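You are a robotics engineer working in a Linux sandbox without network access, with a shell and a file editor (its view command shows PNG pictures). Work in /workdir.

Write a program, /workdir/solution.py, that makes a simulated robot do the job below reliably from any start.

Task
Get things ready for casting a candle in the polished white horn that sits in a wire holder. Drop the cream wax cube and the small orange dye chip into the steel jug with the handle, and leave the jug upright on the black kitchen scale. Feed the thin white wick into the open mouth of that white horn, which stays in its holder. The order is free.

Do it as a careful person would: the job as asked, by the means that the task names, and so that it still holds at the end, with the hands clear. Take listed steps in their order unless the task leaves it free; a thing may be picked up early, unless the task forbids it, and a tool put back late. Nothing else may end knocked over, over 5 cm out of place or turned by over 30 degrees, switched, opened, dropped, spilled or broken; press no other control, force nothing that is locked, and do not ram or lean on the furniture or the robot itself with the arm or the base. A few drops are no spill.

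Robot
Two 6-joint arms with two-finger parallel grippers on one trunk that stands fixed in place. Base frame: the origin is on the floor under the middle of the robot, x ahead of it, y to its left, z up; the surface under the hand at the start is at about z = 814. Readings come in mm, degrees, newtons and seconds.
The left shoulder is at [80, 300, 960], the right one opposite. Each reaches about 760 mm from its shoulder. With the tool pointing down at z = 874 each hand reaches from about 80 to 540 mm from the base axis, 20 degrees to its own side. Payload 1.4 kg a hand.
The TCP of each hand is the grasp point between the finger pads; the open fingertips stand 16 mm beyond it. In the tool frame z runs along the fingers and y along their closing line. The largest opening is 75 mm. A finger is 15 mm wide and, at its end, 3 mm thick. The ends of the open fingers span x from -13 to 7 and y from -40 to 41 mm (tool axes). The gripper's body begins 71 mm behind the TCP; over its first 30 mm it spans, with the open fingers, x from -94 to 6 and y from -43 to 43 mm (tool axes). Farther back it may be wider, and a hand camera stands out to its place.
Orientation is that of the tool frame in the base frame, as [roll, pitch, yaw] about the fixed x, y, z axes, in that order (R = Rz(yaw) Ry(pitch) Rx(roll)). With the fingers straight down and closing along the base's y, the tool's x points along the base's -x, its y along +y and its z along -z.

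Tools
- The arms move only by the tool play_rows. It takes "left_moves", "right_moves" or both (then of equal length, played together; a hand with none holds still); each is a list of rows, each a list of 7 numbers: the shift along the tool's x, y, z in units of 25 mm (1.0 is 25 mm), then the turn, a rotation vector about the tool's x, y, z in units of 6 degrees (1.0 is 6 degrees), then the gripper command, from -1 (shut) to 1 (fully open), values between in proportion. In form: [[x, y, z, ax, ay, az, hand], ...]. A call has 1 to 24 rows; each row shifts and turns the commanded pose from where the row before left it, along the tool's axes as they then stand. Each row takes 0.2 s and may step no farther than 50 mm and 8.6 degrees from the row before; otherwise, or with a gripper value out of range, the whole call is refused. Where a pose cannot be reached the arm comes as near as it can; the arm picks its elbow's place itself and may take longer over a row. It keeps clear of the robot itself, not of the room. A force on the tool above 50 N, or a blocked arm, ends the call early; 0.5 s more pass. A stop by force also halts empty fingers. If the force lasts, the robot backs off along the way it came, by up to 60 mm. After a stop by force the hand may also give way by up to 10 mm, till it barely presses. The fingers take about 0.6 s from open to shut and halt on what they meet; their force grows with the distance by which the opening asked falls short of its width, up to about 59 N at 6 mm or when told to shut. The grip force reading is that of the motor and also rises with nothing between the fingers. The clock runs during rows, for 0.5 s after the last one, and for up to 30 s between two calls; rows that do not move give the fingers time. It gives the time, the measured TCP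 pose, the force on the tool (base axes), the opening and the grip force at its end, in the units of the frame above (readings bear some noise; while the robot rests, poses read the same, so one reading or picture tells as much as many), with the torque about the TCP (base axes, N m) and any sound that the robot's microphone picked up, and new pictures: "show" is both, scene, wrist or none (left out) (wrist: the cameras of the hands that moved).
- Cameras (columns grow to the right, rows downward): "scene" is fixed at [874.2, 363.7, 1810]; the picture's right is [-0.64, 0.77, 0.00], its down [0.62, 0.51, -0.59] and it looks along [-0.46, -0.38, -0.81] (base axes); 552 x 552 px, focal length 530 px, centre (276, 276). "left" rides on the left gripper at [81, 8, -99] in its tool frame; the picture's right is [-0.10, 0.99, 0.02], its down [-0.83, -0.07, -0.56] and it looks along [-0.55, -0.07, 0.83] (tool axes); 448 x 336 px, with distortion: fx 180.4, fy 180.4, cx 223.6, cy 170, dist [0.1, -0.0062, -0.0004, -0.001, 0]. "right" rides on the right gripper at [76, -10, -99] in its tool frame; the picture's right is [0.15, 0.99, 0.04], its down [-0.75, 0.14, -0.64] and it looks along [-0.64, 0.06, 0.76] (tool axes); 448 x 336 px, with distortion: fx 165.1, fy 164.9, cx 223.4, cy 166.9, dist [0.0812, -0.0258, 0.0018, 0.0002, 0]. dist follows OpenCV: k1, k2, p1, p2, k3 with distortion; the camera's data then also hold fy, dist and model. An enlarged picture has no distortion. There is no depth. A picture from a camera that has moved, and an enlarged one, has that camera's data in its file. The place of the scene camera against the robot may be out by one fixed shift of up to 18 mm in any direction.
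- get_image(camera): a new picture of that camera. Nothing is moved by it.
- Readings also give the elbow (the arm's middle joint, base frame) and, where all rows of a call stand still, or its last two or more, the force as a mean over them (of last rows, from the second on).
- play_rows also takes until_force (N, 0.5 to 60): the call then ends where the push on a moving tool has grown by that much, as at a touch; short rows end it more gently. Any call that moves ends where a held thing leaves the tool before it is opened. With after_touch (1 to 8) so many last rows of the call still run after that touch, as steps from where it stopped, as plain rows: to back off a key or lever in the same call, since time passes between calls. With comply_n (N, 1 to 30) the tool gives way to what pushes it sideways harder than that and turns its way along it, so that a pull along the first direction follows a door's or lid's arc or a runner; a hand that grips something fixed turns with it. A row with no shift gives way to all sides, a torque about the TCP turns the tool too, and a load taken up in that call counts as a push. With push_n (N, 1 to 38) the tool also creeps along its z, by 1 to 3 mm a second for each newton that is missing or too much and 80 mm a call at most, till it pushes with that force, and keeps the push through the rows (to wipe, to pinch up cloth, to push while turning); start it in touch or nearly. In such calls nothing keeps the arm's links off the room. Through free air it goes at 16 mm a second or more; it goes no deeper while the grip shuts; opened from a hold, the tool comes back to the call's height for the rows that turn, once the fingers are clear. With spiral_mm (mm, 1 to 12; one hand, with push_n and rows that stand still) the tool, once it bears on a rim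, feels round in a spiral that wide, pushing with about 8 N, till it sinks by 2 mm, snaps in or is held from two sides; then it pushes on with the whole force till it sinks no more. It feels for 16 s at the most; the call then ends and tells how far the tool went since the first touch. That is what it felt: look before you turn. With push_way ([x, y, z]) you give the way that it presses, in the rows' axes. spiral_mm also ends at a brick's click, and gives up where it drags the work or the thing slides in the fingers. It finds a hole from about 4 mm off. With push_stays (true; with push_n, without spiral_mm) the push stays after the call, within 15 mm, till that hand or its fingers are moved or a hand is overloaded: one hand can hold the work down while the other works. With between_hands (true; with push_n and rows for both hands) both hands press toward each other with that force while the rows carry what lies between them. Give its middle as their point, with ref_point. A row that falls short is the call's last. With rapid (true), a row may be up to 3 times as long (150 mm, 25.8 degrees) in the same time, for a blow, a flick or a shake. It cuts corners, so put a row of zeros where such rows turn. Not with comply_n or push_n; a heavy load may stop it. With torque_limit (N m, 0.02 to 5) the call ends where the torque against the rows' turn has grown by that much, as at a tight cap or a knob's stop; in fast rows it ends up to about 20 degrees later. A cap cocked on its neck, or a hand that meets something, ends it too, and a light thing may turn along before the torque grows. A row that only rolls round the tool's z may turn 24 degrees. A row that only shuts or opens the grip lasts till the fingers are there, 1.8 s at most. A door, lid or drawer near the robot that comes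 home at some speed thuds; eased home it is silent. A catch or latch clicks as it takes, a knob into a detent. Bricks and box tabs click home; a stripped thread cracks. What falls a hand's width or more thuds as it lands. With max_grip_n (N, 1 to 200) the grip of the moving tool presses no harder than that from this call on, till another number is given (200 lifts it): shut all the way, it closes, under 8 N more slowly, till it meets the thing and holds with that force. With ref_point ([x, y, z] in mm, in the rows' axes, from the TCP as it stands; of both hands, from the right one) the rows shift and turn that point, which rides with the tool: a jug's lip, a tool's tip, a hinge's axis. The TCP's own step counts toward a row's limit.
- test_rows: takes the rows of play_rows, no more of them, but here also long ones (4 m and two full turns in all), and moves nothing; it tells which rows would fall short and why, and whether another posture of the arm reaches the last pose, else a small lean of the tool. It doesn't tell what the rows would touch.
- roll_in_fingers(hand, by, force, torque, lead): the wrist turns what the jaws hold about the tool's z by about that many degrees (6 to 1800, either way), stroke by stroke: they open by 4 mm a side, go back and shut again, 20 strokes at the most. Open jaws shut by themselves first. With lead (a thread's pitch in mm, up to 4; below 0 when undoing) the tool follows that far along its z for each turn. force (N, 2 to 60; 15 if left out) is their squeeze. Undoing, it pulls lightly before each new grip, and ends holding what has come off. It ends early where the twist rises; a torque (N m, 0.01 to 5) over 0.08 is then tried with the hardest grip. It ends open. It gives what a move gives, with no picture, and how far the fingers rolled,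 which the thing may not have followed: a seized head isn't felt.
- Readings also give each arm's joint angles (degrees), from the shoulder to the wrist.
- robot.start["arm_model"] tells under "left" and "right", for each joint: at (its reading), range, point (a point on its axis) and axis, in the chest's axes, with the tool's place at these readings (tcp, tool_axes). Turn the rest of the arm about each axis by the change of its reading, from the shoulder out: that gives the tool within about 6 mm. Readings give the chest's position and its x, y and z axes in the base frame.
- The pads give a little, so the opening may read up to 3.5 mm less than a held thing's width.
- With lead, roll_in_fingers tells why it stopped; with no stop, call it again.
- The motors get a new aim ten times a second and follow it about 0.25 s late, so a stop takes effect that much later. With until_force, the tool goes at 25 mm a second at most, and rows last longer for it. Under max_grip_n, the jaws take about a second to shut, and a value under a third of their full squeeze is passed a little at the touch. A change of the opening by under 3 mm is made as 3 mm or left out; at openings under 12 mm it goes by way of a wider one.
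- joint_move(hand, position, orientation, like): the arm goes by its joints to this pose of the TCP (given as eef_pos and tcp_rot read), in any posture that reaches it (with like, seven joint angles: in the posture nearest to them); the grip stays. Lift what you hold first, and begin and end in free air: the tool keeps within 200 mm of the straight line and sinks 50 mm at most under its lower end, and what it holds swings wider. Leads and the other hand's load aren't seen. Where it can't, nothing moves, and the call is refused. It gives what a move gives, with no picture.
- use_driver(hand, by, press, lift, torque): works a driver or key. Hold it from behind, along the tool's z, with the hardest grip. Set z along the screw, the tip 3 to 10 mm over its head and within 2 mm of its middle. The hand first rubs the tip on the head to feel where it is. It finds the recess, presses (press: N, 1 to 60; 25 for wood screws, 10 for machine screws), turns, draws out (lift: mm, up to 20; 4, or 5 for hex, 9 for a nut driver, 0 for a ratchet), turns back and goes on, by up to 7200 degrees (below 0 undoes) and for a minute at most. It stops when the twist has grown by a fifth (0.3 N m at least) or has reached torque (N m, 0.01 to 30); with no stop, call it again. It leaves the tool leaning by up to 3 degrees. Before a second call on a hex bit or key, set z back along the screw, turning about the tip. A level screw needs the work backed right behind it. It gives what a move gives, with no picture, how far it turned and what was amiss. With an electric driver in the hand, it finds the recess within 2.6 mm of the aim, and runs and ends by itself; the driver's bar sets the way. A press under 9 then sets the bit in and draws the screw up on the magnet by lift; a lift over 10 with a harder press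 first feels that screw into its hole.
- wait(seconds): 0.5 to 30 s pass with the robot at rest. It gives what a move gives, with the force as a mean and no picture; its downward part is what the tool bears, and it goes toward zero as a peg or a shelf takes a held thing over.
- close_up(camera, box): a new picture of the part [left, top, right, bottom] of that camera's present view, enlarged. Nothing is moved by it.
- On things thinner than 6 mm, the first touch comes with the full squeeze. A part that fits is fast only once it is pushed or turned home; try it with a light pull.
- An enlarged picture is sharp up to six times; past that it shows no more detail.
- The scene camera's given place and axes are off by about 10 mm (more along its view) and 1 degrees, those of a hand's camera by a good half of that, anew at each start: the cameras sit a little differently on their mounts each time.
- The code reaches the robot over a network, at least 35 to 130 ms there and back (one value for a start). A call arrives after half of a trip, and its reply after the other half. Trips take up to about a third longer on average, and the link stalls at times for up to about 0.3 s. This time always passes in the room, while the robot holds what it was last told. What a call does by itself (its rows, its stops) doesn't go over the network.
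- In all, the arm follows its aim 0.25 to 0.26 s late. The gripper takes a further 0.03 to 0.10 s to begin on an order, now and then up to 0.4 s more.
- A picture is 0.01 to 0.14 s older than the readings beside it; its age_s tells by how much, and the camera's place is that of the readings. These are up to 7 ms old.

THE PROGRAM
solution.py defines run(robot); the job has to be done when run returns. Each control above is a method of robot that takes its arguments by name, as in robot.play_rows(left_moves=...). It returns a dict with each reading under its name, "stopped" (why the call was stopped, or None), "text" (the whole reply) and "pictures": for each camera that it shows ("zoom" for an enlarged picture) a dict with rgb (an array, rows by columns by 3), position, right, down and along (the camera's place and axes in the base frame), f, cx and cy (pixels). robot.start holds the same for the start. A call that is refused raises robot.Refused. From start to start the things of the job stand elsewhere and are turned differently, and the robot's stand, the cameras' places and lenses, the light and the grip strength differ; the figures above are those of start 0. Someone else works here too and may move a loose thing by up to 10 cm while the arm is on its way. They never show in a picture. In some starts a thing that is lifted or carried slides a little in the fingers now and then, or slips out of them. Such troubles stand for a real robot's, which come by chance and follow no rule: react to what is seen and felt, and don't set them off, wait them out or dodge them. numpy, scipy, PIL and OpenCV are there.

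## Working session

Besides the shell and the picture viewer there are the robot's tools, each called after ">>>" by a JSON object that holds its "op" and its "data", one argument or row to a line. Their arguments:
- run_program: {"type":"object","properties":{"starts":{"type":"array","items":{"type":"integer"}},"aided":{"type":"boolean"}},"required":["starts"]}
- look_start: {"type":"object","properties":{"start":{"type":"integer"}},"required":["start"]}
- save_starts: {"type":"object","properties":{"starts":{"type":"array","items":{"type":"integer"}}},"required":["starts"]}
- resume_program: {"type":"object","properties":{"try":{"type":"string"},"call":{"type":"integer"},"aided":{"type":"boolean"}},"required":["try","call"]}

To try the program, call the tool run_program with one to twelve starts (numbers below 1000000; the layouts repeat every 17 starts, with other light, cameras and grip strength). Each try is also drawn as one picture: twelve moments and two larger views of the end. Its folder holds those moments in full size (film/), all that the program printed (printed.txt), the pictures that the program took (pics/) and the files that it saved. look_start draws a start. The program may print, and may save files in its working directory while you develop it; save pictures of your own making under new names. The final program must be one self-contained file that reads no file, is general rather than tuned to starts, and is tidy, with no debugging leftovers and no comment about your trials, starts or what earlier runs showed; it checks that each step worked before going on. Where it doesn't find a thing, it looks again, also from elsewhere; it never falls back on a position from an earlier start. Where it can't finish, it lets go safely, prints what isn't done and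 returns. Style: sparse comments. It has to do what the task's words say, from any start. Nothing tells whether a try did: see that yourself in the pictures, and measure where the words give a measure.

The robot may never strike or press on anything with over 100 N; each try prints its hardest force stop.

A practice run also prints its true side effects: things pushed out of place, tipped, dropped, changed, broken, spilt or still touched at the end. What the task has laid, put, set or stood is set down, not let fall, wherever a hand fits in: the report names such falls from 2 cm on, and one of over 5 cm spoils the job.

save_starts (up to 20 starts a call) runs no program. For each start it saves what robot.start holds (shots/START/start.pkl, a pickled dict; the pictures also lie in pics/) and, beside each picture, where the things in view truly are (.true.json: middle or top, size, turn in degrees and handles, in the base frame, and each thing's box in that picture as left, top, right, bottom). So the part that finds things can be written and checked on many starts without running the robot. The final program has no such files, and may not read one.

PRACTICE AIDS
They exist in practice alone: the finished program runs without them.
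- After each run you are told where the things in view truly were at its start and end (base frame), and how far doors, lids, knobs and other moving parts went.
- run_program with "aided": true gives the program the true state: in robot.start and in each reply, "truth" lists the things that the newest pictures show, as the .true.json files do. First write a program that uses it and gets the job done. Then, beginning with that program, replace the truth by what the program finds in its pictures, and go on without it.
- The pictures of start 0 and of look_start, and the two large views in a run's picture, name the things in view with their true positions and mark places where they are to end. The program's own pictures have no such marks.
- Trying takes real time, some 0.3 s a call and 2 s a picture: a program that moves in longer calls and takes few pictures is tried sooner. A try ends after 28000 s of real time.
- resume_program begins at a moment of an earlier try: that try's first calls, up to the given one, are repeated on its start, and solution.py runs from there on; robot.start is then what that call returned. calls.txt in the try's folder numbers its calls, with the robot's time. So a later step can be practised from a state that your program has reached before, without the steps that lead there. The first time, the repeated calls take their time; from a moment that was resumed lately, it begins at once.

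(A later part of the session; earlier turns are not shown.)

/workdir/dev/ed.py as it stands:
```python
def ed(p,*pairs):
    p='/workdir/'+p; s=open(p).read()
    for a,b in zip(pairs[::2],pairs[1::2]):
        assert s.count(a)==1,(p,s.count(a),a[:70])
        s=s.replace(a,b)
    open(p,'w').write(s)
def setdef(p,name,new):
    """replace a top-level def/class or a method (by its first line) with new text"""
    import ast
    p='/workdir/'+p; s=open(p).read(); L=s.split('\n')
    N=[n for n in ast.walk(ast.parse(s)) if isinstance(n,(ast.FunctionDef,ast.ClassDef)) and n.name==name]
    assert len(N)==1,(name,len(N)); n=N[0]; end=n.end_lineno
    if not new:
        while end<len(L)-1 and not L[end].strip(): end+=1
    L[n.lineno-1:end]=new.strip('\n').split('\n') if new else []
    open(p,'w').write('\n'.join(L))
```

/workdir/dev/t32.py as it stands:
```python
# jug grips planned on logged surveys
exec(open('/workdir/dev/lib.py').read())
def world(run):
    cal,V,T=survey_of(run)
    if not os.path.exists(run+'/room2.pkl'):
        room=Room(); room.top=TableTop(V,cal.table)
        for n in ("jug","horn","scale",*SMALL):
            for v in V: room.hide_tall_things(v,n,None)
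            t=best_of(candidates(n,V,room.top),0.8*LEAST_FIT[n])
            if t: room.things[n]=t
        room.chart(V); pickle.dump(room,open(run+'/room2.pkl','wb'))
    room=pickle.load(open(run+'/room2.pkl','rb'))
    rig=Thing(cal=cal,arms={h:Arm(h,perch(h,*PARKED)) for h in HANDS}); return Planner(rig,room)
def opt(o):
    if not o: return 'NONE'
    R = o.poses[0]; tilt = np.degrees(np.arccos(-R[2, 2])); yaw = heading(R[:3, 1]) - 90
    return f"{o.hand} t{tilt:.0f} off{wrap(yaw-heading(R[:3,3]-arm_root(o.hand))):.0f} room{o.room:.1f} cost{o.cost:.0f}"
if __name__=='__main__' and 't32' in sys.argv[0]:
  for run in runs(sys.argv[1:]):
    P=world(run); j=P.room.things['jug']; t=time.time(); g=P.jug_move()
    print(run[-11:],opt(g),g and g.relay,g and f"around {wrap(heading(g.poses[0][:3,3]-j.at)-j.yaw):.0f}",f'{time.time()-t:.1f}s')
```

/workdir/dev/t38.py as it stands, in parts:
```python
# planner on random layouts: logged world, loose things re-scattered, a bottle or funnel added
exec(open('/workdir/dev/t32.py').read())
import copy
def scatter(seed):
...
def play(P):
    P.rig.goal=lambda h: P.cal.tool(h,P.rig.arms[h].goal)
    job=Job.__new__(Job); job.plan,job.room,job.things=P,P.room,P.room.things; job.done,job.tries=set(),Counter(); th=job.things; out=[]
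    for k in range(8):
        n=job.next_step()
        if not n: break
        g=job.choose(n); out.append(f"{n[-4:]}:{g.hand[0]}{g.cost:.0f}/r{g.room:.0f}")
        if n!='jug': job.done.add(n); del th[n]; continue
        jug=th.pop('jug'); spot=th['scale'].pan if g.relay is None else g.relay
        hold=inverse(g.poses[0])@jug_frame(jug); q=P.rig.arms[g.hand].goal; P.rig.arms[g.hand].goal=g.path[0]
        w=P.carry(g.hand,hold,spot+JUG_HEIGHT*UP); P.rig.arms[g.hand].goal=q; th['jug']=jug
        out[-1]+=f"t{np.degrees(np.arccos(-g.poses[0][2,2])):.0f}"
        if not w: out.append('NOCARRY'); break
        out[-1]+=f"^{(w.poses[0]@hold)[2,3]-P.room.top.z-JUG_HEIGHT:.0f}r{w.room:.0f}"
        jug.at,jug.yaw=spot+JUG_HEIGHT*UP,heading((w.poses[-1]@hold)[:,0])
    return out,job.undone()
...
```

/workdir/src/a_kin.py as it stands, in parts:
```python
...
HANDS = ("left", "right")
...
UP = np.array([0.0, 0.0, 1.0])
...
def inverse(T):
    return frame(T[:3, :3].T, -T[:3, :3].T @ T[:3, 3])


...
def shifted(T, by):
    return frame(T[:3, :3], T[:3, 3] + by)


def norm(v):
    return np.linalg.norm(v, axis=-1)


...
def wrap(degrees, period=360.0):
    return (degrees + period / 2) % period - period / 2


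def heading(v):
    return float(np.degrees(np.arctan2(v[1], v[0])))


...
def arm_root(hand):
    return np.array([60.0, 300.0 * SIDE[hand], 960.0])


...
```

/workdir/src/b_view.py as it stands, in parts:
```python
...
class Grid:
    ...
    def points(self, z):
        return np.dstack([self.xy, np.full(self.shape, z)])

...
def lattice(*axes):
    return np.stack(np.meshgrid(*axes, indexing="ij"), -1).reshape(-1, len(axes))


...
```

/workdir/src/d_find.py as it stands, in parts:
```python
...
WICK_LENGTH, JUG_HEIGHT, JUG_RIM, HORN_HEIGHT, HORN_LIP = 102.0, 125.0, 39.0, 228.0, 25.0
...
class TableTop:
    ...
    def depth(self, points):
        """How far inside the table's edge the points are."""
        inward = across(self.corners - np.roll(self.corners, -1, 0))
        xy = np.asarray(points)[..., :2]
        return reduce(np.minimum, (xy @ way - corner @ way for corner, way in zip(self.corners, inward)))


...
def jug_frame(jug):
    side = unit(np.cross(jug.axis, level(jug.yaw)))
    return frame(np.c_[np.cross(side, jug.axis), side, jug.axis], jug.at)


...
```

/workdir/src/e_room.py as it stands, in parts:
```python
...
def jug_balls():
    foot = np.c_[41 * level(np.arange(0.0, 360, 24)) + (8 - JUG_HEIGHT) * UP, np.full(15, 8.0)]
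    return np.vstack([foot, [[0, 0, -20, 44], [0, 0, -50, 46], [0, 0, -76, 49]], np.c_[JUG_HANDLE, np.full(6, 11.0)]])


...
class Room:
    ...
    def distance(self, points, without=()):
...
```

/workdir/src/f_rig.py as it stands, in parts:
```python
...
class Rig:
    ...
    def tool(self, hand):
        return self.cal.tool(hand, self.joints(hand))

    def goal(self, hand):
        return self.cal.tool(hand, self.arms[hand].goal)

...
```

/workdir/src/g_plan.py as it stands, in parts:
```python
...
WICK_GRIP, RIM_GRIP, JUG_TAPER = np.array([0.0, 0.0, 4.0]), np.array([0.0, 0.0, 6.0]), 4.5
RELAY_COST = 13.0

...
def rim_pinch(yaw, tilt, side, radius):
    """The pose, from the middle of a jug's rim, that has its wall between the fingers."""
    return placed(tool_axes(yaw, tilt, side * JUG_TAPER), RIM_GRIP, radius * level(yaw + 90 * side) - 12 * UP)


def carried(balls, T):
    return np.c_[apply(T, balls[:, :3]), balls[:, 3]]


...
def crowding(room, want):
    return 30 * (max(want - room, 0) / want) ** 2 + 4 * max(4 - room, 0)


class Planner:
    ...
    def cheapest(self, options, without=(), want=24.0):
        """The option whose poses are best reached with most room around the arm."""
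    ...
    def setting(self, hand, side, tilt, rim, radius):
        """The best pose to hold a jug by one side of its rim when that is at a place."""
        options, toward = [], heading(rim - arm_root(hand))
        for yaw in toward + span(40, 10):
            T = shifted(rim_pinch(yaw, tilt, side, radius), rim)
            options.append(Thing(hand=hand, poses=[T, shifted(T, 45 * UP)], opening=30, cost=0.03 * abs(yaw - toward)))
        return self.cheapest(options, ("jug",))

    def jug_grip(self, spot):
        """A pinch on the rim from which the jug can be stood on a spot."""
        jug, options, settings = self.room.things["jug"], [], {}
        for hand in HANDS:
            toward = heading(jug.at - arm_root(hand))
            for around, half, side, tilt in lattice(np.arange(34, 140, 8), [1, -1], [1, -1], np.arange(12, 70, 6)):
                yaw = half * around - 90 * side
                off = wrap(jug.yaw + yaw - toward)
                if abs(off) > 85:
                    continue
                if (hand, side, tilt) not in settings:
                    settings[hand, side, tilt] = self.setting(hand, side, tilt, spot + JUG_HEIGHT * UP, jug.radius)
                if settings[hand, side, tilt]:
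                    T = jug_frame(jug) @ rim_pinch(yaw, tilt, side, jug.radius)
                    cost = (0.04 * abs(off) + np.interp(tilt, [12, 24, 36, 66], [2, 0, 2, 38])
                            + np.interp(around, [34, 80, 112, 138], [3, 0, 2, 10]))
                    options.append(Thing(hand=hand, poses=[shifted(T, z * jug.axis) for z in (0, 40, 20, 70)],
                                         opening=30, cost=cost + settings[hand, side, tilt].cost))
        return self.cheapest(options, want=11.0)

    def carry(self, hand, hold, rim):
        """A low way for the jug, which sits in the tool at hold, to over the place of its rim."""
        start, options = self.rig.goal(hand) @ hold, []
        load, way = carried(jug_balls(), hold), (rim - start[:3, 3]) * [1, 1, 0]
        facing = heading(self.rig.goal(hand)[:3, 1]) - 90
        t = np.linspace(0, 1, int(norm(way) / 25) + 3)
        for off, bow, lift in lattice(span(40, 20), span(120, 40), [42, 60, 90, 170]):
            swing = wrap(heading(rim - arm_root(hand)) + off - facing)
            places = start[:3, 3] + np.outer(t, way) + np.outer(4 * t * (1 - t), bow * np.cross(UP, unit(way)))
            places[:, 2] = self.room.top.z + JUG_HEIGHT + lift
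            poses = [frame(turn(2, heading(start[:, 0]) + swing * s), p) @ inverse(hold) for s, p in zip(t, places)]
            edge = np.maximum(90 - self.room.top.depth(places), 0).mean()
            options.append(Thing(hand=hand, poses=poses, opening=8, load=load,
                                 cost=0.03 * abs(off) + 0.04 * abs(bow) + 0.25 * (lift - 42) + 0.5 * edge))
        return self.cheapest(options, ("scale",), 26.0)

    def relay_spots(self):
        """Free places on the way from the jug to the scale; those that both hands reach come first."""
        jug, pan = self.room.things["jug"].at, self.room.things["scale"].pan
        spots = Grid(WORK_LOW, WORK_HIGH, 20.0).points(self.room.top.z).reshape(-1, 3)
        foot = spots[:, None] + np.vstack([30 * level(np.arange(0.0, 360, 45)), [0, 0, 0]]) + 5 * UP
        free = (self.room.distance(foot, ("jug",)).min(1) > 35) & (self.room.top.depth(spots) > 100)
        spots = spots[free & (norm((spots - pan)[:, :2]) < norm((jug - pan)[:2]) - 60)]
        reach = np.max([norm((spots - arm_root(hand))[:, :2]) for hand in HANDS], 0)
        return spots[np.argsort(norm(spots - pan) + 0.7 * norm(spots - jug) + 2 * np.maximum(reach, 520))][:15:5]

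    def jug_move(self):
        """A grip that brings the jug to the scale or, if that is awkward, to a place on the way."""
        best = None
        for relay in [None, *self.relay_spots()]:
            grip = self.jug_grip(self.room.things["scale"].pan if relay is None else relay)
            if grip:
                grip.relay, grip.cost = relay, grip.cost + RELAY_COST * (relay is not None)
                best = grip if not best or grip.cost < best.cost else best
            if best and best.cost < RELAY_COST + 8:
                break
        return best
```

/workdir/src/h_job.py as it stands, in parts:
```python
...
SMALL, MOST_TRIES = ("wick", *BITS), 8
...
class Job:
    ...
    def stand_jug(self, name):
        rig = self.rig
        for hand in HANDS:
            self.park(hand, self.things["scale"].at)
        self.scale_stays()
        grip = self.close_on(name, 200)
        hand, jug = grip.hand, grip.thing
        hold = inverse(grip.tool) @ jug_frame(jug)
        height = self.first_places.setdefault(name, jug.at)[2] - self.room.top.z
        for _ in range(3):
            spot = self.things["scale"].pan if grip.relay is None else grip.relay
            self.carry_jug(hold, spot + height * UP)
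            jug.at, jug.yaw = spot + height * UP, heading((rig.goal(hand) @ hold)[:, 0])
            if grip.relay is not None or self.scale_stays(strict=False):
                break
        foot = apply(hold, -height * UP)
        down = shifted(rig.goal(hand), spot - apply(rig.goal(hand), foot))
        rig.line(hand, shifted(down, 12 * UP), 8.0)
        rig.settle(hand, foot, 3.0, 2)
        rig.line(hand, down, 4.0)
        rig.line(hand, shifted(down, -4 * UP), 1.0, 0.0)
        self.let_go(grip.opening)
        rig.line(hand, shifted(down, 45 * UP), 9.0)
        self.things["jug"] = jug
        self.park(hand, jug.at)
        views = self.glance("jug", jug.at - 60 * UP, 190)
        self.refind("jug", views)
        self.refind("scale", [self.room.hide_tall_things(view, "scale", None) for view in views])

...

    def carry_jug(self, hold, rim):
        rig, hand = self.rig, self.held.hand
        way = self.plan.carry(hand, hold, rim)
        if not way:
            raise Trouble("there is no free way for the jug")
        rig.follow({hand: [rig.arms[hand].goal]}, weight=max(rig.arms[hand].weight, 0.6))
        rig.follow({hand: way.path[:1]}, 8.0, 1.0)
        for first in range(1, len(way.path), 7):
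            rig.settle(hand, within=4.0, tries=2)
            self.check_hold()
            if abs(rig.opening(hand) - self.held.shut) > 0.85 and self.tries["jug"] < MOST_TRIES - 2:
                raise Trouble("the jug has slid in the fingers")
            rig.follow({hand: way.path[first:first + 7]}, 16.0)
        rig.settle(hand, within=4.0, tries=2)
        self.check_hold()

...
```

```bash
cd /workdir && grep -c "P.rig.goal=" dev/t38.py; (timeout 560 python dev/t38.py 'range(0,200,2)' > /tmp/a.txt 2>&1 &) ; timeout 560 python dev/t38.py 'range(1,200,2)' > /tmp/b.txt 2>&1; cat /tmp/a.txt /tmp/b.txt
```

```text
1
0 L 14 wick:l1/r40 chip:l6/r20 jug:l5/r9t36^42r31 cube:l5/r21
2 L 14 wick:l1/r27 cube:l1/r21 chip:l3/r17 jug:l5/r9t36^42r38
4 L 12 wick:l3/r22 cube:l3/r34 chip:l2/r26 jug:l14/r12t24^42r59 jug:r3/r12t24^42r63
6 L 1 wick:r2/r23 cube:r5/r29 chip:r14/r13 jug:r6/r11t30^42r42
8 L 11 wick:l0/r28 cube:l1/r33 jug:l5/r10t36^42r40 chip:r2/r26
10 L 12 wick:l3/r22 cube:l12/r13 chip:l33/r4 jug:l16/r12t24^42r72 jug:r4/r12t24^42r64
12 L 10 wick:r1/r26 cube:l1/r33 chip:r5/r22 jug:r5/r10t36^42r66
14 L 12 wick:l4/r25 cube:l3/r26 chip:l6/r22 jug:l14/r12t24^42r72 jug:r4/r12t24^42r72
16 L 2 wick:r0/r34 chip:r2/r24 jug:r4/r12t24^42r50 cube:r6/r17
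18 L 15 wick:r0/r26 chip:r8/r16 cube:r9/r16 jug:r12/r8t42^42r14
20 L 15 wick:r0/r26 chip:l1/r27 cube:l7/r18 jug:r2/r11t30^42r38
22 L 12 wick:l3/r22 cube:l2/r33 jug:l13/r12t24^42r26 jug:r3/r12t24^42r63 chip:r5/r19
24 L 3 wick:r4/r24 chip:l11/r25 jug:l13/r12t24^42r37 jug:r2/r12t24^42r45 cube:r3/r23
26 L 14 wick:l0/r26 cube:l3/r26 chip:l2/r31 jug:l8/r9t36^42r65
28 L 10 wick:l1/r27 chip:l4/r31 cube:l11/r20 jug:l13/r12t24^42r23 jug:r3/r12t24^42r66
30 L 10 wick:l2/r30 chip:r3/r31 cube:l20/r9 jug:r3/r10t36^42r29
32 L 14 wick:l0/r40 cube:l1/r33 chip:l2/r21 jug:l6/r9t36^42r41
34 L 10 wick:l1/r23 chip:l9/r16 jug:l13/r12t24^42r18 cube:l12/r12 jug:r3/r12t24^42r56
36 L 3 wick:r4/r24 cube:l11/r18 chip:l5/r23 jug:l14/r12t24^42r37 jug:r4/r12t24^42r51
38 L 15 wick:r0/r25 chip:l1/r24 cube:l9/r25 jug:l16/r8t42^42r39
40 L 7 wick:l3/r23 cube:l4/r24 chip:l5/r17 jug:l17/r12t24^42r12 jug:r6/r10t36^42r30
42 L 10 wick:l1/r23 cube:l2/r25 chip:l24/r9 jug:l14/r12t24^42r51 jug:r2/r12t24^42r56
44 L 11 wick:l0/r28 cube:l1/r33 chip:l27/r6 jug:l5/r10t36^42r43
46 L 2 wick:r0/r34 cube:l1/r30 chip:l8/r14 jug:l14/r12t24^42r38 jug:r2/r12t24^42r70
48 L 12 wick:l4/r21 cube:l3/r33 chip:l5/r17 jug:l16/r12t24^42r69 jug:r2/r12t24^42r52
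50 L 13 wick:l0/r35 cube:l1/r33 jug:l16/r12t24^42r21 chip:l8/r15 jug:r2/r12t24^42r62
52 L 16 wick:r0/r23 cube:r6/r23 chip:l6/r18 jug:r2/r11t30^42r39
54 L 16 wick:r0/r33 chip:l4/r31 cube:r17/r11 jug:r1/r11t30^42r48
56 L 3 wick:r4/r24 cube:l2/r27 chip:l18/r22 jug:l16/r12t24^42r37 jug:r4/r12t24^42r52
58 L 2 wick:r0/r34 cube:l1/r25 jug:r1/r12t24^42r49 chip:r13/r15
60 L 13 wick:r4/r19 cube:l13/r15 jug:r12/r8t42^42r28 chip:l19/r14
62 L 1 wick:r2/r23 chip:l2/r30 cube:r11/r24 jug:r7/r10t36^42r9
64 L 2 wick:r2/r23 jug:r3/r12t24^42r15 cube:r19/r11 chip:l21/r21
66 L 15 wick:r0/r26 chip:r22/r9 jug:r3/r10t36^42r29 cube:r6/r19
68 L 1 wick:r2/r31 cube:r8/r14 chip:l10/r15 jug:r2/r11t30^42r29
70 L 10 wick:r1/r26 chip:l1/r31 cube:r7/r17 jug:r14/r8t42^42r18
72 L 16 wick:r0/r23 cube:l2/r33 jug:l13/r12t24^42r32 chip:l1/r28 jug:r3/r12t24^42r48
74 L 13 wick:l0/r29 cube:l5/r20 chip:l3/r31 jug:r18/r8t42^42r49
76 L 7 cube:l3/r29 wick:l7/r16 chip:l17/r8 jug:l28/r5t48^42r12
78 L 12 wick:l3/r22 cube:l6/r19 chip:l8/r17 jug:l15/r12t24^42r72 jug:r4/r12t24^42r43
80 L 15 wick:r0/r26 chip:l2/r20 cube:l11/r18 jug:l18/r8t42^42r40
82 L 11 wick:l0/r28 cube:l2/r22 chip:l1/r22 jug:l6/r10t36^42r53
84 L 10 wick:r1/r26 cube:l1/r33 chip:r18/r21 jug:r7/r10t36^42r24
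86 L 16 wick:r0/r23 cube:l1/r33 chip:r4/r31 jug:r5/r9t36^42r43
88 L 2 wick:r0/r34 cube:l1/r26 chip:l4/r25 jug:l18/r9t36^42r13 jug:r4/r11t30^42r37
90 L 10 wick:l1/r28 chip:l2/r31 cube:l6/r25 jug:l14/r12t24^42r72 jug:r3/r12t24^42r66
92 L 1 wick:r2/r23 cube:r2/r30 chip:r2/r25 jug:r4/r12t24^42r42
94 L 7 cube:l2/r33 wick:l8/r16 chip:l14/r17 jug:l14/r11t30^42r62 jug:r5/r10t36^42r53
96 L 13 wick:l2/r20 cube:l8/r21 chip:l12/r10 jug:r6/r10t36^42r4
98 L 3 wick:r4/r24 cube:r3/r25 chip:l1/r27 jug:r13/r8t42^42r37
100 L 12 wick:l3/r22 jug:l14/r12t24^42r53 cube:l11/r26 chip:l8/r16 jug:r3/r12t24^42r63
102 L 0 wick:l1/r22 cube:l4/r32 chip:l2/r31 jug:l13/r12t24^42r35 jug:r3/r12t24^42r46
104 L 11 wick:l1/r24 cube:l2/r25 chip:l16/r22 jug:l8/r10t36^60r11
106 L 2 wick:r0/r34 cube:l3/r26 chip:l3/r21 jug:r3/r11t30^42r43
108 L 7 cube:l3/r18 wick:l8/r16 jug:l14/r12t24^42r72 jug:r7/r10t36^42r31 chip:l23/r8
110 L 7 wick:l3/r23 cube:l2/r28 chip:l1/r31 jug:l13/r12t24^42r24 jug:r5/r10t36^42r38
112 L 13 wick:l1/r33 cube:l16/r12 jug:r5/r10t36^42r32 chip:r2/r31
114 L 12 wick:l3/r24 cube:l1/r33 chip:l3/r19 jug:l15/r12t24^42r42 jug:r3/r11t30^42r52
116 L 15 wick:r0/r25 cube:l1/r33 chip:r20/r10 jug:r6/r10t36^42r46
118 L 0 wick:l2/r22 cube:r5/r28 chip:r4/r31 jug:r7/r10t36^42r47
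120 L 16 wick:r0/r33 cube:l3/r31 chip:l5/r23 jug:l14/r12t24^42r22 jug:r2/r12t24^42r34
122 L 14 wick:l0/r40 cube:l1/r27 chip:l4/r22 jug:l7/r9t36^42r59
124 L 14 wick:l1/r21 cube:l5/r18 jug:l4/r9t36^60r29 chip:l2/r31
126 L 16 wick:r0/r33 cube:r5/r25 jug:r5/r9t36^42r41 chip:r2/r31
128 L 11 wick:l0/r23 chip:l4/r24 jug:r3/r10t36^42r40 cube:l6/r22
130 L 12 cube:l3/r20 wick:l6/r18 chip:l7/r17 jug:l13/r12t24^42r16 jug:r8/r8t36 NOCARRY FAIL ['jug'] {'horn': [714, 9], 'cale': [494, -199], 'wick': [617, -93], 'jug': [469, 232], 'cube': [455, 93], 'chip': [396, 182]} (array([530.,   4.]), 24)
132 L 14 wick:l0/r40 chip:l2/r31 cube:l15/r15 jug:l7/r9t36^42r43
134 L 13 wick:l1/r33 chip:l1/r28 cube:r8/r19 jug:r15/r8t42^42r54
136 L 16 wick:r0/r23 cube:l5/r16 chip:l1/r31 jug:l13/r12t24^42r45 jug:r3/r12t24^42r47
138 L 10 wick:r1/r26 cube:l1/r29 chip:r4/r21 jug:r1/r11t30^42r57
1 L 1 wick:r2/r23 cube:l2/r31 chip:l3/r29 jug:r10/r10t36^42r42
3 L 13 wick:l1/r21 cube:l2/r18 jug:r6/r10t36^42r34 chip:r4/r31
5 L 11 wick:l1/r30 cube:l3/r24 jug:l5/r10t36^42r32 chip:r1/r31
7 L 16 wick:r0/r23 cube:l3/r33 jug:r5/r9t36^42r35 chip:r11/r19
9 L 0 wick:l1/r22 cube:l7/r17 jug:r3/r10t36^42r33 chip:r1/r31
11 L 12 wick:l3/r21 chip:l7/r14 cube:l12/r33 jug:l14/r12t24^42r67 jug:r3/r12t24^42r72
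13 L 15 wick:r0/r26 chip:l2/r22 cube:l7/r26 jug:l15/r8t42^42r34
15 L 15 wick:r0/r26 cube:l4/r29 chip:l1/r31 jug:r5/r10t36^42r42
17 L 12 wick:l3/r22 chip:r5/r19 jug:r15/r8t42^42r28 cube:r1/r33
19 L 7 wick:l3/r23 cube:l10/r17 jug:l15/r12t24^42r33 chip:l10/r13 jug:r4/r10t36^42r39
21 L 16 wick:r0/r33 chip:l3/r31 cube:l10/r13 jug:l14/r12t24^42r47 jug:r2/r12t24^42r52
23 L 7 cube:l2/r23 wick:l8/r16 jug:l18/r10t36^42r26 jug:l27/r5t48^42r20 chip:r5/r26
25 L 2 wick:r0/r34 cube:l1/r23 chip:l1/r31 jug:r14/r8t42^42r55
27 L 7 chip:l1/r24 wick:l8/r16 cube:l14/r18 jug:l15/r12t24^42r72 jug:r7/r10t36^42r31
29 L 15 wick:r0/r26 cube:l1/r33 chip:l5/r28 jug:r14/r8t42^42r43
31 L 2 wick:r0/r34 cube:r6/r22 chip:l0/r31 jug:r14/r8t42^42r8
33 L 14 wick:l0/r40 cube:l1/r33 chip:l2/r31 jug:l6/r9t36^42r39
35 L 10 wick:l1/r23 chip:l4/r22 cube:l25/r6 jug:l15/r12t24^42r54 jug:r4/r12t24^42r57
37 L 12 wick:l3/r21 cube:l4/r24 chip:r6/r30 jug:r15/r8t42^42r72
39 L 16 wick:r0/r23 cube:l2/r29 chip:l1/r31 jug:l15/r12t24^42r35 jug:r2/r12t24^42r47
41 L 10 wick:l1/r28 cube:l1/r29 chip:l4/r22 jug:l15/r12t24^42r38 jug:r2/r12t24^42r58
43 L 2 wick:r1/r29 cube:l3/r18 chip:l5/r16 jug:r13/r9t36^42r34
45 L 15 wick:r0/r26 cube:l3/r23 chip:l1/r31 jug:l17/r8t42^42r42
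47 L 10 wick:l1/r23 cube:l2/r23 chip:l4/r31 jug:l15/r12t24^42r62 jug:r4/r12t24^42r57
49 L 7 chip:l2/r24 wick:l8/r16 cube:l13/r19 jug:l15/r12t24^42r72 jug:r4/r10t36^42r27
51 L 3 wick:r4/r24 chip:l3/r31 cube:l9/r14 jug:l13/r12t24^42r35 jug:r3/r12t24^42r51
53 L 12 wick:l3/r22 chip:l1/r27 jug:l13/r12t24^42r27 cube:l5/r22 jug:r4/r12t24^42r64
55 L 16 wick:r0/r23 cube:l1/r27 chip:l2/r31 jug:r5/r9t36^42r31
57 L 10 wick:l1/r23 cube:l1/r33 jug:r12/r8t42^42r42 chip:l8/r27
59 L 13 wick:l1/r28 chip:l2/r31 cube:r6/r26 jug:r3/r10t36^42r44
61 L 0 wick:l1/r22 chip:r32/r4 jug:r5/r11t30^42r29 cube:r4/r27
63 L 1 wick:r4/r25 cube:l4/r24 jug:r12/r8t42^42r25 chip:l31/r15
65 L 13 wick:l0/r30 cube:r5/r34 chip:r15/r10 jug:r6/r10t36^42r45
67 L 13 wick:l1/r35 cube:l3/r17 chip:r5/r31 jug:r17/r8t42^42r47
69 L 7 cube:l1/r31 chip:l2/r31 wick:l8/r16 jug:l16/r12t24^42r19 jug:r4/r10t36^42r24
71 L 16 wick:r0/r23 cube:l2/r34 chip:l1/r31 jug:l15/r12t24^42r26 jug:r2/r12t24^42r47
73 L 13 wick:l1/r27 cube:l2/r27 chip:l1/r31 jug:l14/r11t30^42r5 jug:r5/r11t30^42r65
75 L 10 wick:r1/r26 cube:l4/r18 chip:l14/r15 jug:l16/r12t24^42r26 jug:r5/r11t30 NOCARRY FAIL ['jug'] {'horn': [666, -17], 'cale': [429, -188], 'wick': [579, -65], 'jug': [375, 241], 'cube': [554, 118], 'chip': [586, 180]} (array([407.,  19.]), 24)
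77 L 10 wick:l1/r23 chip:l13/r10 jug:r17/r8t42^42r27 cube:r4/r24
79 L 10 wick:l1/r23 cube:l3/r19 chip:l8/r15 jug:l14/r12t24^42r69 jug:r4/r12t24^42r57
81 L 10 wick:l1/r22 cube:l1/r33 chip:l1/r31 jug:l14/r12t24^42r47 jug:r2/r12t24^42r38
83 L 12 wick:l3/r22 cube:r10/r15 jug:r13/r8t42^42r33 chip:r3/r31
85 L 11 wick:l0/r28 cube:l1/r25 chip:l1/r31 jug:l6/r10t36^42r36
87 L 10 wick:r1/r26 chip:l7/r16 cube:r8/r26 jug:r18/r8t42^42r10
89 L 14 wick:l0/r40 cube:l2/r33 jug:l5/r9t36^42r33 chip:l4/r31
91 L 12 wick:l3/r22 chip:l6/r20 cube:l10/r15 jug:r20/r8t42^42r63
93 L 16 wick:r0/r23 jug:l14/r12t24^42r35 cube:r23/r8 jug:r5/r9t36^42r22 chip:l18/r11
95 L 1 wick:r4/r22 cube:l3/r21 chip:l8/r17 jug:r15/r8t42^42r9
97 L 12 wick:l3/r21 cube:l4/r24 jug:l13/r12t24^42r39 chip:l2/r31 jug:r3/r12t24^42r72
99 L 16 wick:r0/r23 cube:l1/r33 chip:l5/r21 jug:l16/r12t24^42r54 jug:r3/r12t24^42r48
101 L 16 wick:r0/r33 chip:l2/r26 cube:l6/r20 jug:l14/r12t24^42r59 jug:r2/r12t24^42r53
103 L 2 wick:r0/r34 cube:l3/r34 chip:r8/r18 jug:r4/r9t36^42r24
105 L 16 wick:r0/r33 chip:l7/r17 cube:r7/r18 jug:r13/r8t42^42r53
107 L 10 wick:l1/r23 cube:l4/r22 chip:l10/r13 jug:r1/r11t30^42r58
109 L 2 wick:r0/r34 cube:l3/r21 jug:r7/r9t36^42r50 chip:r18/r11
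111 L 1 chip:l2/r31 wick:r9/r14 jug:l15/r12t24^42r17 cube:l2/r33 jug:r2/r12t24^42r42
113 L 16 wick:r0/r33 cube:l1/r25 chip:l1/r31 jug:l15/r12t24^42r34 jug:r3/r12t24^42r53
115 L 10 wick:r1/r26 cube:l2/r27 chip:r6/r25 jug:l17/r11t30^42r46 jug:r1/r12t24^42r58
117 L 12 wick:l4/r21 cube:l3/r34 chip:l11/r14 jug:l15/r12t24^42r72 jug:r4/r12t24^42r68
119 L 0 wick:l1/r22 cube:l6/r25 chip:l3/r20 jug:r17/r8t42^42r49
121 L 15 wick:r0/r25 cube:l1/r33 jug:l18/r8t42^42r33 chip:r3/r31
123 L 7 chip:l2/r31 wick:l8/r16 cube:l12/r25 jug:l19/r10t36^42r72 jug:r11/r10t36^42r52
125 L 1 wick:r2/r23 cube:r2/r33 jug:r2/r11t30^42r43 chip:r3/r31
127 L 2 wick:r0/r29 chip:l3/r28 cube:r26/r12 jug:l15/r12t24^42r26 jug:r4/r12t24^42r11
129 L 2 wick:r0/r34 cube:l3/r34 jug:l16/r12t24^42r33 chip:l2/r23 jug:r3/r12t24^42r69
131 L 1 wick:r2/r23 chip:l2/r27 cube:r7/r20 jug:r6/r10t36^42r42
133 L 2 wick:r0/r34 cube:r6/r20 chip:r6/r16 jug:r2/r11t30^42r33
135 L 1 wick:r2/r31 cube:r5/r20 chip:r5/r31 jug:r12/r8t42^42r42
137 L 1 wick:r2/r23 cube:l3/r23 chip:r4/r23 jug:r5/r10t36^42r42
139 L 0 wick:l1/r22 cube:l5/r24 chip:l1/r31 jug:l16/r12t24^42r43 jug:r4/r12t24^42r46
141 L 0 wick:r3/r29 cube:l2/r34 chip:l28/r9 jug:r3/r10t36^42r36
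```

```bash
cd /workdir && python - <<'E'
import sys
sys.path.insert(0,'/workdir/dev')
from ed import *
ed('src/g_plan.py',
'''    def jug_grip(self, spot):
        """A pinch on the rim from which the jug can be stood on a spot."""
        jug, options, settings = self.room.things["jug"], [], {}
        for hand in HANDS:
            toward = heading(jug.at - arm_root(hand))
            for around, half, side, tilt in lattice(np.arange(34, 140, 8), [1, -1], [1, -1], np.arange(12, 70, 6)):
                yaw = half * around - 90 * side
                off = wrap(jug.yaw + yaw - toward)
                if abs(off) > 85:
                    continue
                if (hand, side, tilt) not in settings:
                    settings[hand, side, tilt] = self.setting(hand, side, tilt, spot + JUG_HEIGHT * UP, jug.radius)
                if settings[hand, side, tilt]:
                    T = jug_frame(jug) @ rim_pinch(yaw, tilt, side, jug.radius)
                    cost = (0.04 * abs(off) + np.interp(tilt, [12, 24, 36, 66], [2, 0, 2, 38])
                            + np.interp(around, [34, 80, 112, 138], [3, 0, 2, 10]))
                    options.append(Thing(hand=hand, poses=[shifted(T, z * jug.axis) for z in (0, 40, 20, 70)],
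                                         opening=30, cost=cost + settings[hand, side, tilt].cost))
        return self.cheapest(options, want=11.0)

    def carry(self, hand, hold, rim):
        """A low way for the jug, which sits in the tool at hold, to over the place of its rim."""
        start, options = self.rig.goal(hand) @ hold, []
        load, way = carried(jug_balls(), hold), (rim - start[:3, 3]) * [1, 1, 0]
        facing = heading(self.rig.goal(hand)[:3, 1]) - 90
''',
'''    def jug_grip(self, hand, spot):
        """A pinch on the rim from which the jug can be stood on a spot."""
        jug, options, settings = self.room.things["jug"], [], {}
        toward = heading(jug.at - arm_root(hand))
        for around, half, side, tilt in lattice(np.arange(34, 140, 8), [1, -1], [1, -1], np.arange(12, 70, 6)):
            yaw = half * around - 90 * side
            off = wrap(jug.yaw + yaw - toward)
            if abs(off) > 85:
                continue
            if (side, tilt) not in settings:
                settings[side, tilt] = self.setting(hand, side, tilt, spot + JUG_HEIGHT * UP, jug.radius)
            if settings[side, tilt]:
                T = jug_frame(jug) @ rim_pinch(yaw, tilt, side, jug.radius)
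                cost = (0.04 * abs(off) + np.interp(tilt, [12, 24, 36, 66], [2, 0, 2, 38])
                        + np.interp(around, [34, 80, 112, 138], [3, 0, 2, 10]))
                options.append(Thing(hand=hand, poses=[shifted(T, z * jug.axis) for z in (0, 40, 20, 70)],
                                     opening=30, cost=cost + settings[side, tilt].cost))
        return self.cheapest(options, want=11.0)

    def carry(self, hand, tool, start, spot):
        """A low way for the jug to over a spot; tool and start are the frames of the hand and the jug."""
        hold, facing, options = inverse(tool) @ start, heading(tool[:3, 1]) - 90, []
        load, way = carried(jug_balls(), hold), (spot - start[:3, 3]) * [1, 1, 0]
''',
'swing = wrap(heading(rim - arm_root(hand)) + off - facing)','swing = wrap(heading(spot - arm_root(hand)) + off - facing)',
'return self.cheapest(options, ("scale",), 26.0)','return self.cheapest(options, ("scale", "jug"), CARRY_ROOM)',
'RELAY_COST = 13.0','RELAY_COST, CARRY_ROOM = 13.0, 26.0',
'''        return spots[np.argsort(norm(spots - pan) + 0.7 * norm(spots - jug) + 2 * np.maximum(reach, 520))][:15:5]
''',
'''        ways = np.vstack([np.linspace(spots, np.r_[end[:2], self.room.top.z], 12)[:-2] for end in (jug, pan)])
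        tight = np.maximum(100 - self.room.distance(ways + 110 * UP, ("scale", "jug")).min(0), 0)
        cost = norm(spots - pan) + 0.7 * norm(spots - jug) + 2 * np.maximum(reach, 520) + 3 * tight
        return spots[np.argsort(cost)][:15:5]
''',
'''        best = None
        for relay in [None, *self.relay_spots()]:
            grip = self.jug_grip(self.room.things["scale"].pan if relay is None else relay)
            if grip:
                grip.relay, grip.cost = relay, grip.cost + RELAY_COST * (relay is not None)
                best = grip if not best or grip.cost < best.cost else best
''',
'''        start, best = jug_frame(self.room.things["jug"]), None
        for relay in [None, *self.relay_spots()]:
            spot = self.room.things["scale"].pan if relay is None else relay
            for hand in HANDS:
                grip = self.jug_grip(hand, spot)
                way = grip and self.carry(hand, grip.poses[0], start, spot)
                if way:
                    grip.relay = relay
                    grip.cost += crowding(way.room, CARRY_ROOM) + RELAY_COST * (relay is not None)
                    best = grip if not best or grip.cost < best.cost else best
''')
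ed('src/h_job.py','self.carry_jug(hold, spot + height * UP)','self.carry_jug(hold, spot)',
'''    def carry_jug(self, hold, rim):
        rig, hand = self.rig, self.held.hand
        way = self.plan.carry(hand, hold, rim)''','''    def carry_jug(self, hold, spot):
        rig, hand = self.rig, self.held.hand
        way = self.plan.carry(hand, rig.goal(hand), rig.goal(hand) @ hold, spot)''')
ed('dev/t38.py','w=P.carry(g.hand,hold,spot+JUG_HEIGHT*UP)','w=P.carry(g.hand,g.poses[0],jug_frame(jug),spot)')
E
(python dev/t38.py '[130,96,62,76,104,88,40,18,4,14,22]' > /tmp/a.txt 2>&1 &) ; python dev/t38.py '[75,73,31,95,87,127,23,11,19,21,27]' > /tmp/b.txt 2>&1; sleep 15; cat /tmp/a.txt /tmp/b.txt
```

```text
130 L 12 cube:l3/r20 wick:l6/r18 chip:l7/r17 jug:l17/r12t24^42r16 FAIL ['jug'] {'horn': [714, 9], 'cale': [494, -199], 'wick': [617, -93], 'jug': [469, 232], 'cube': [455, 93], 'chip': [396, 182]} (array([530.,   4.]), 24)
96 L 13 wick:l2/r20 cube:l8/r21 chip:l12/r10 jug:l19/r11t30^42r15 jug:r6/r11t30^42r19
62 L 1 wick:r2/r23 chip:l2/r30 cube:r11/r24 jug:r20/r10t36^42r9
76 L 7 cube:l3/r29 wick:l7/r16 chip:l17/r8 jug:l37/r5t48^42r12
104 L 11 wick:l1/r24 cube:l2/r25 chip:l16/r22 jug:l18/r10t36^60r11
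88 L 2 wick:r0/r34 cube:l1/r26 chip:l4/r25 jug:l15/r12t24^42r43 jug:r15/r9t36^42r14
40 L 7 wick:l3/r23 cube:l4/r24 chip:l5/r17 jug:l25/r12t24^42r12 jug:r6/r10t36^42r30
18 L 15 wick:r0/r26 chip:r8/r16 cube:r9/r16 jug:r19/r8t42^42r14
4 L 12 wick:l3/r22 cube:l3/r34 chip:l2/r26 jug:l14/r12t24^42r59 jug:r3/r12t24^42r63
14 L 12 wick:l4/r25 cube:l3/r26 chip:l6/r22 jug:l14/r12t24^42r72 jug:r4/r12t24^42r72
22 L 12 wick:l3/r22 cube:l2/r33 jug:l13/r12t24^42r26 chip:l9/r15 jug:r3/r12t24^42r64
75 L 10 wick:r1/r26 cube:l4/r18 chip:l14/r15 jug:l16/r12t24^42r24 jug:r7/r10t36^42r20
73 L 13 wick:l1/r27 cube:l2/r27 chip:l1/r31 jug:l21/r11t30^42r14 jug:r2/r12t24^42r56
31 L 2 wick:r0/r34 cube:r6/r22 chip:l0/r31 jug:l19/r12t24^42r15 jug:r2/r12t24^42r47
95 L 1 wick:r4/r22 cube:l3/r21 chip:l8/r17 jug:l14/r11t30^42r30 jug:r6/r12t24^42r16
87 L 10 wick:r1/r26 chip:l7/r16 cube:r8/r26 jug:l20/r11t30^42r15 jug:r3/r12t24^42r22
127 L 2 wick:r0/r29 chip:l3/r28 cube:r26/r12 jug:l15/r12t24^42r26 jug:r14/r12t24^42r11
23 L 7 cube:l2/r23 wick:l8/r16 jug:l18/r10t36^42r26 jug:l29/r5t48^42r20 chip:r5/r26
11 L 12 wick:l3/r21 chip:l7/r14 cube:l12/r33 jug:l14/r12t24^42r67 jug:r3/r12t24^42r72
19 L 7 wick:l3/r23 cube:l10/r17 jug:l15/r12t24^42r33 chip:l10/r13 jug:r4/r10t36^42r39
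21 L 16 wick:r0/r33 chip:l3/r31 cube:l10/r13 jug:l14/r12t24^42r47 jug:r2/r12t24^42r52
27 L 7 chip:l1/r24 wick:l8/r16 cube:l14/r18 jug:l15/r12t24^42r72 jug:r7/r10t36^42r31
```

```bash
cd /workdir && cat > dev/t39.py <<'E'
exec(open('/workdir/dev/t38.py').read())
run,P,extra=scatter(int(sys.argv[1])); th=P.room.things
for n in SMALL: del th[n]
print(extra,th['scale'].pan,th['horn'].at,'edge',[ (y,P.room.top.depth(np.array([400,y,0.])).round()) for y in (-200,0,200)])
for k in range(3):
    print('jug',th['jug'].at,th['jug'].yaw,'spots',P.relay_spots()[:,:2].tolist())
    for h in HANDS:
        g=P.jug_grip(h,th['scale'].pan); print(h,opt(g),g and opt(P.carry(h,g.poses[0],jug_frame(th['jug']),th['scale'].pan)))
    g=P.jug_move()
    if not g: break
    jug=th['jug']; spot=th['scale'].pan if g.relay is None else g.relay
    hold=inverse(g.poses[0])@jug_frame(jug); w=P.carry(g.hand,g.poses[0],jug_frame(jug),spot); print('->',opt(g),g.relay,opt(w))
    jug.at,jug.yaw=spot+JUG_HEIGHT*UP,heading((w.poses[-1]@hold)[:,0])
    if g.relay is None: break
g=P.room.grid; d=P.room.distance(g.points(P.room.top.z+60)); im=cv2.applyColorMap(np.uint8(np.clip(d*2,0,255)),cv2.COLORMAP_JET); im[P.room.top.depth(g.xy)<0]//=3
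cv2.imwrite('dev/v.png',cv2.resize(im[::-1,::-1],None,fx=3,fy=3))
E
python dev/t39.py 130
```

```text
(array([530.,   4.]), 24) [ 510.8 -198.7  825. ] [ 713.5    8.7 1034.6] edge [(-200, np.float64(59.0)), (0, np.float64(45.0)), (200, np.float64(32.0))]
jug [468.8 232.5 932.1] -15.691413416820524 spots [[480.0, 80.0], [620.0, -40.0], [500.0, 140.0]]
left left t54 off7 room1.4 cost59 left t54 off7 room15.2 cost18
right right t60 off-25 room-1.6 cost96 right t60 off-25 room12.5 cost21
-> left t24 off7 room12.3 cost17 [480.  80. 808.] left t24 off7 room16.2 cost5
jug [480.  80. 933.] -15.645975363738694 spots [[620.0, -40.0]]
left left t54 off-1 room1.4 cost59 NONE
right right t36 off-22 room7.5 cost8 NONE
```

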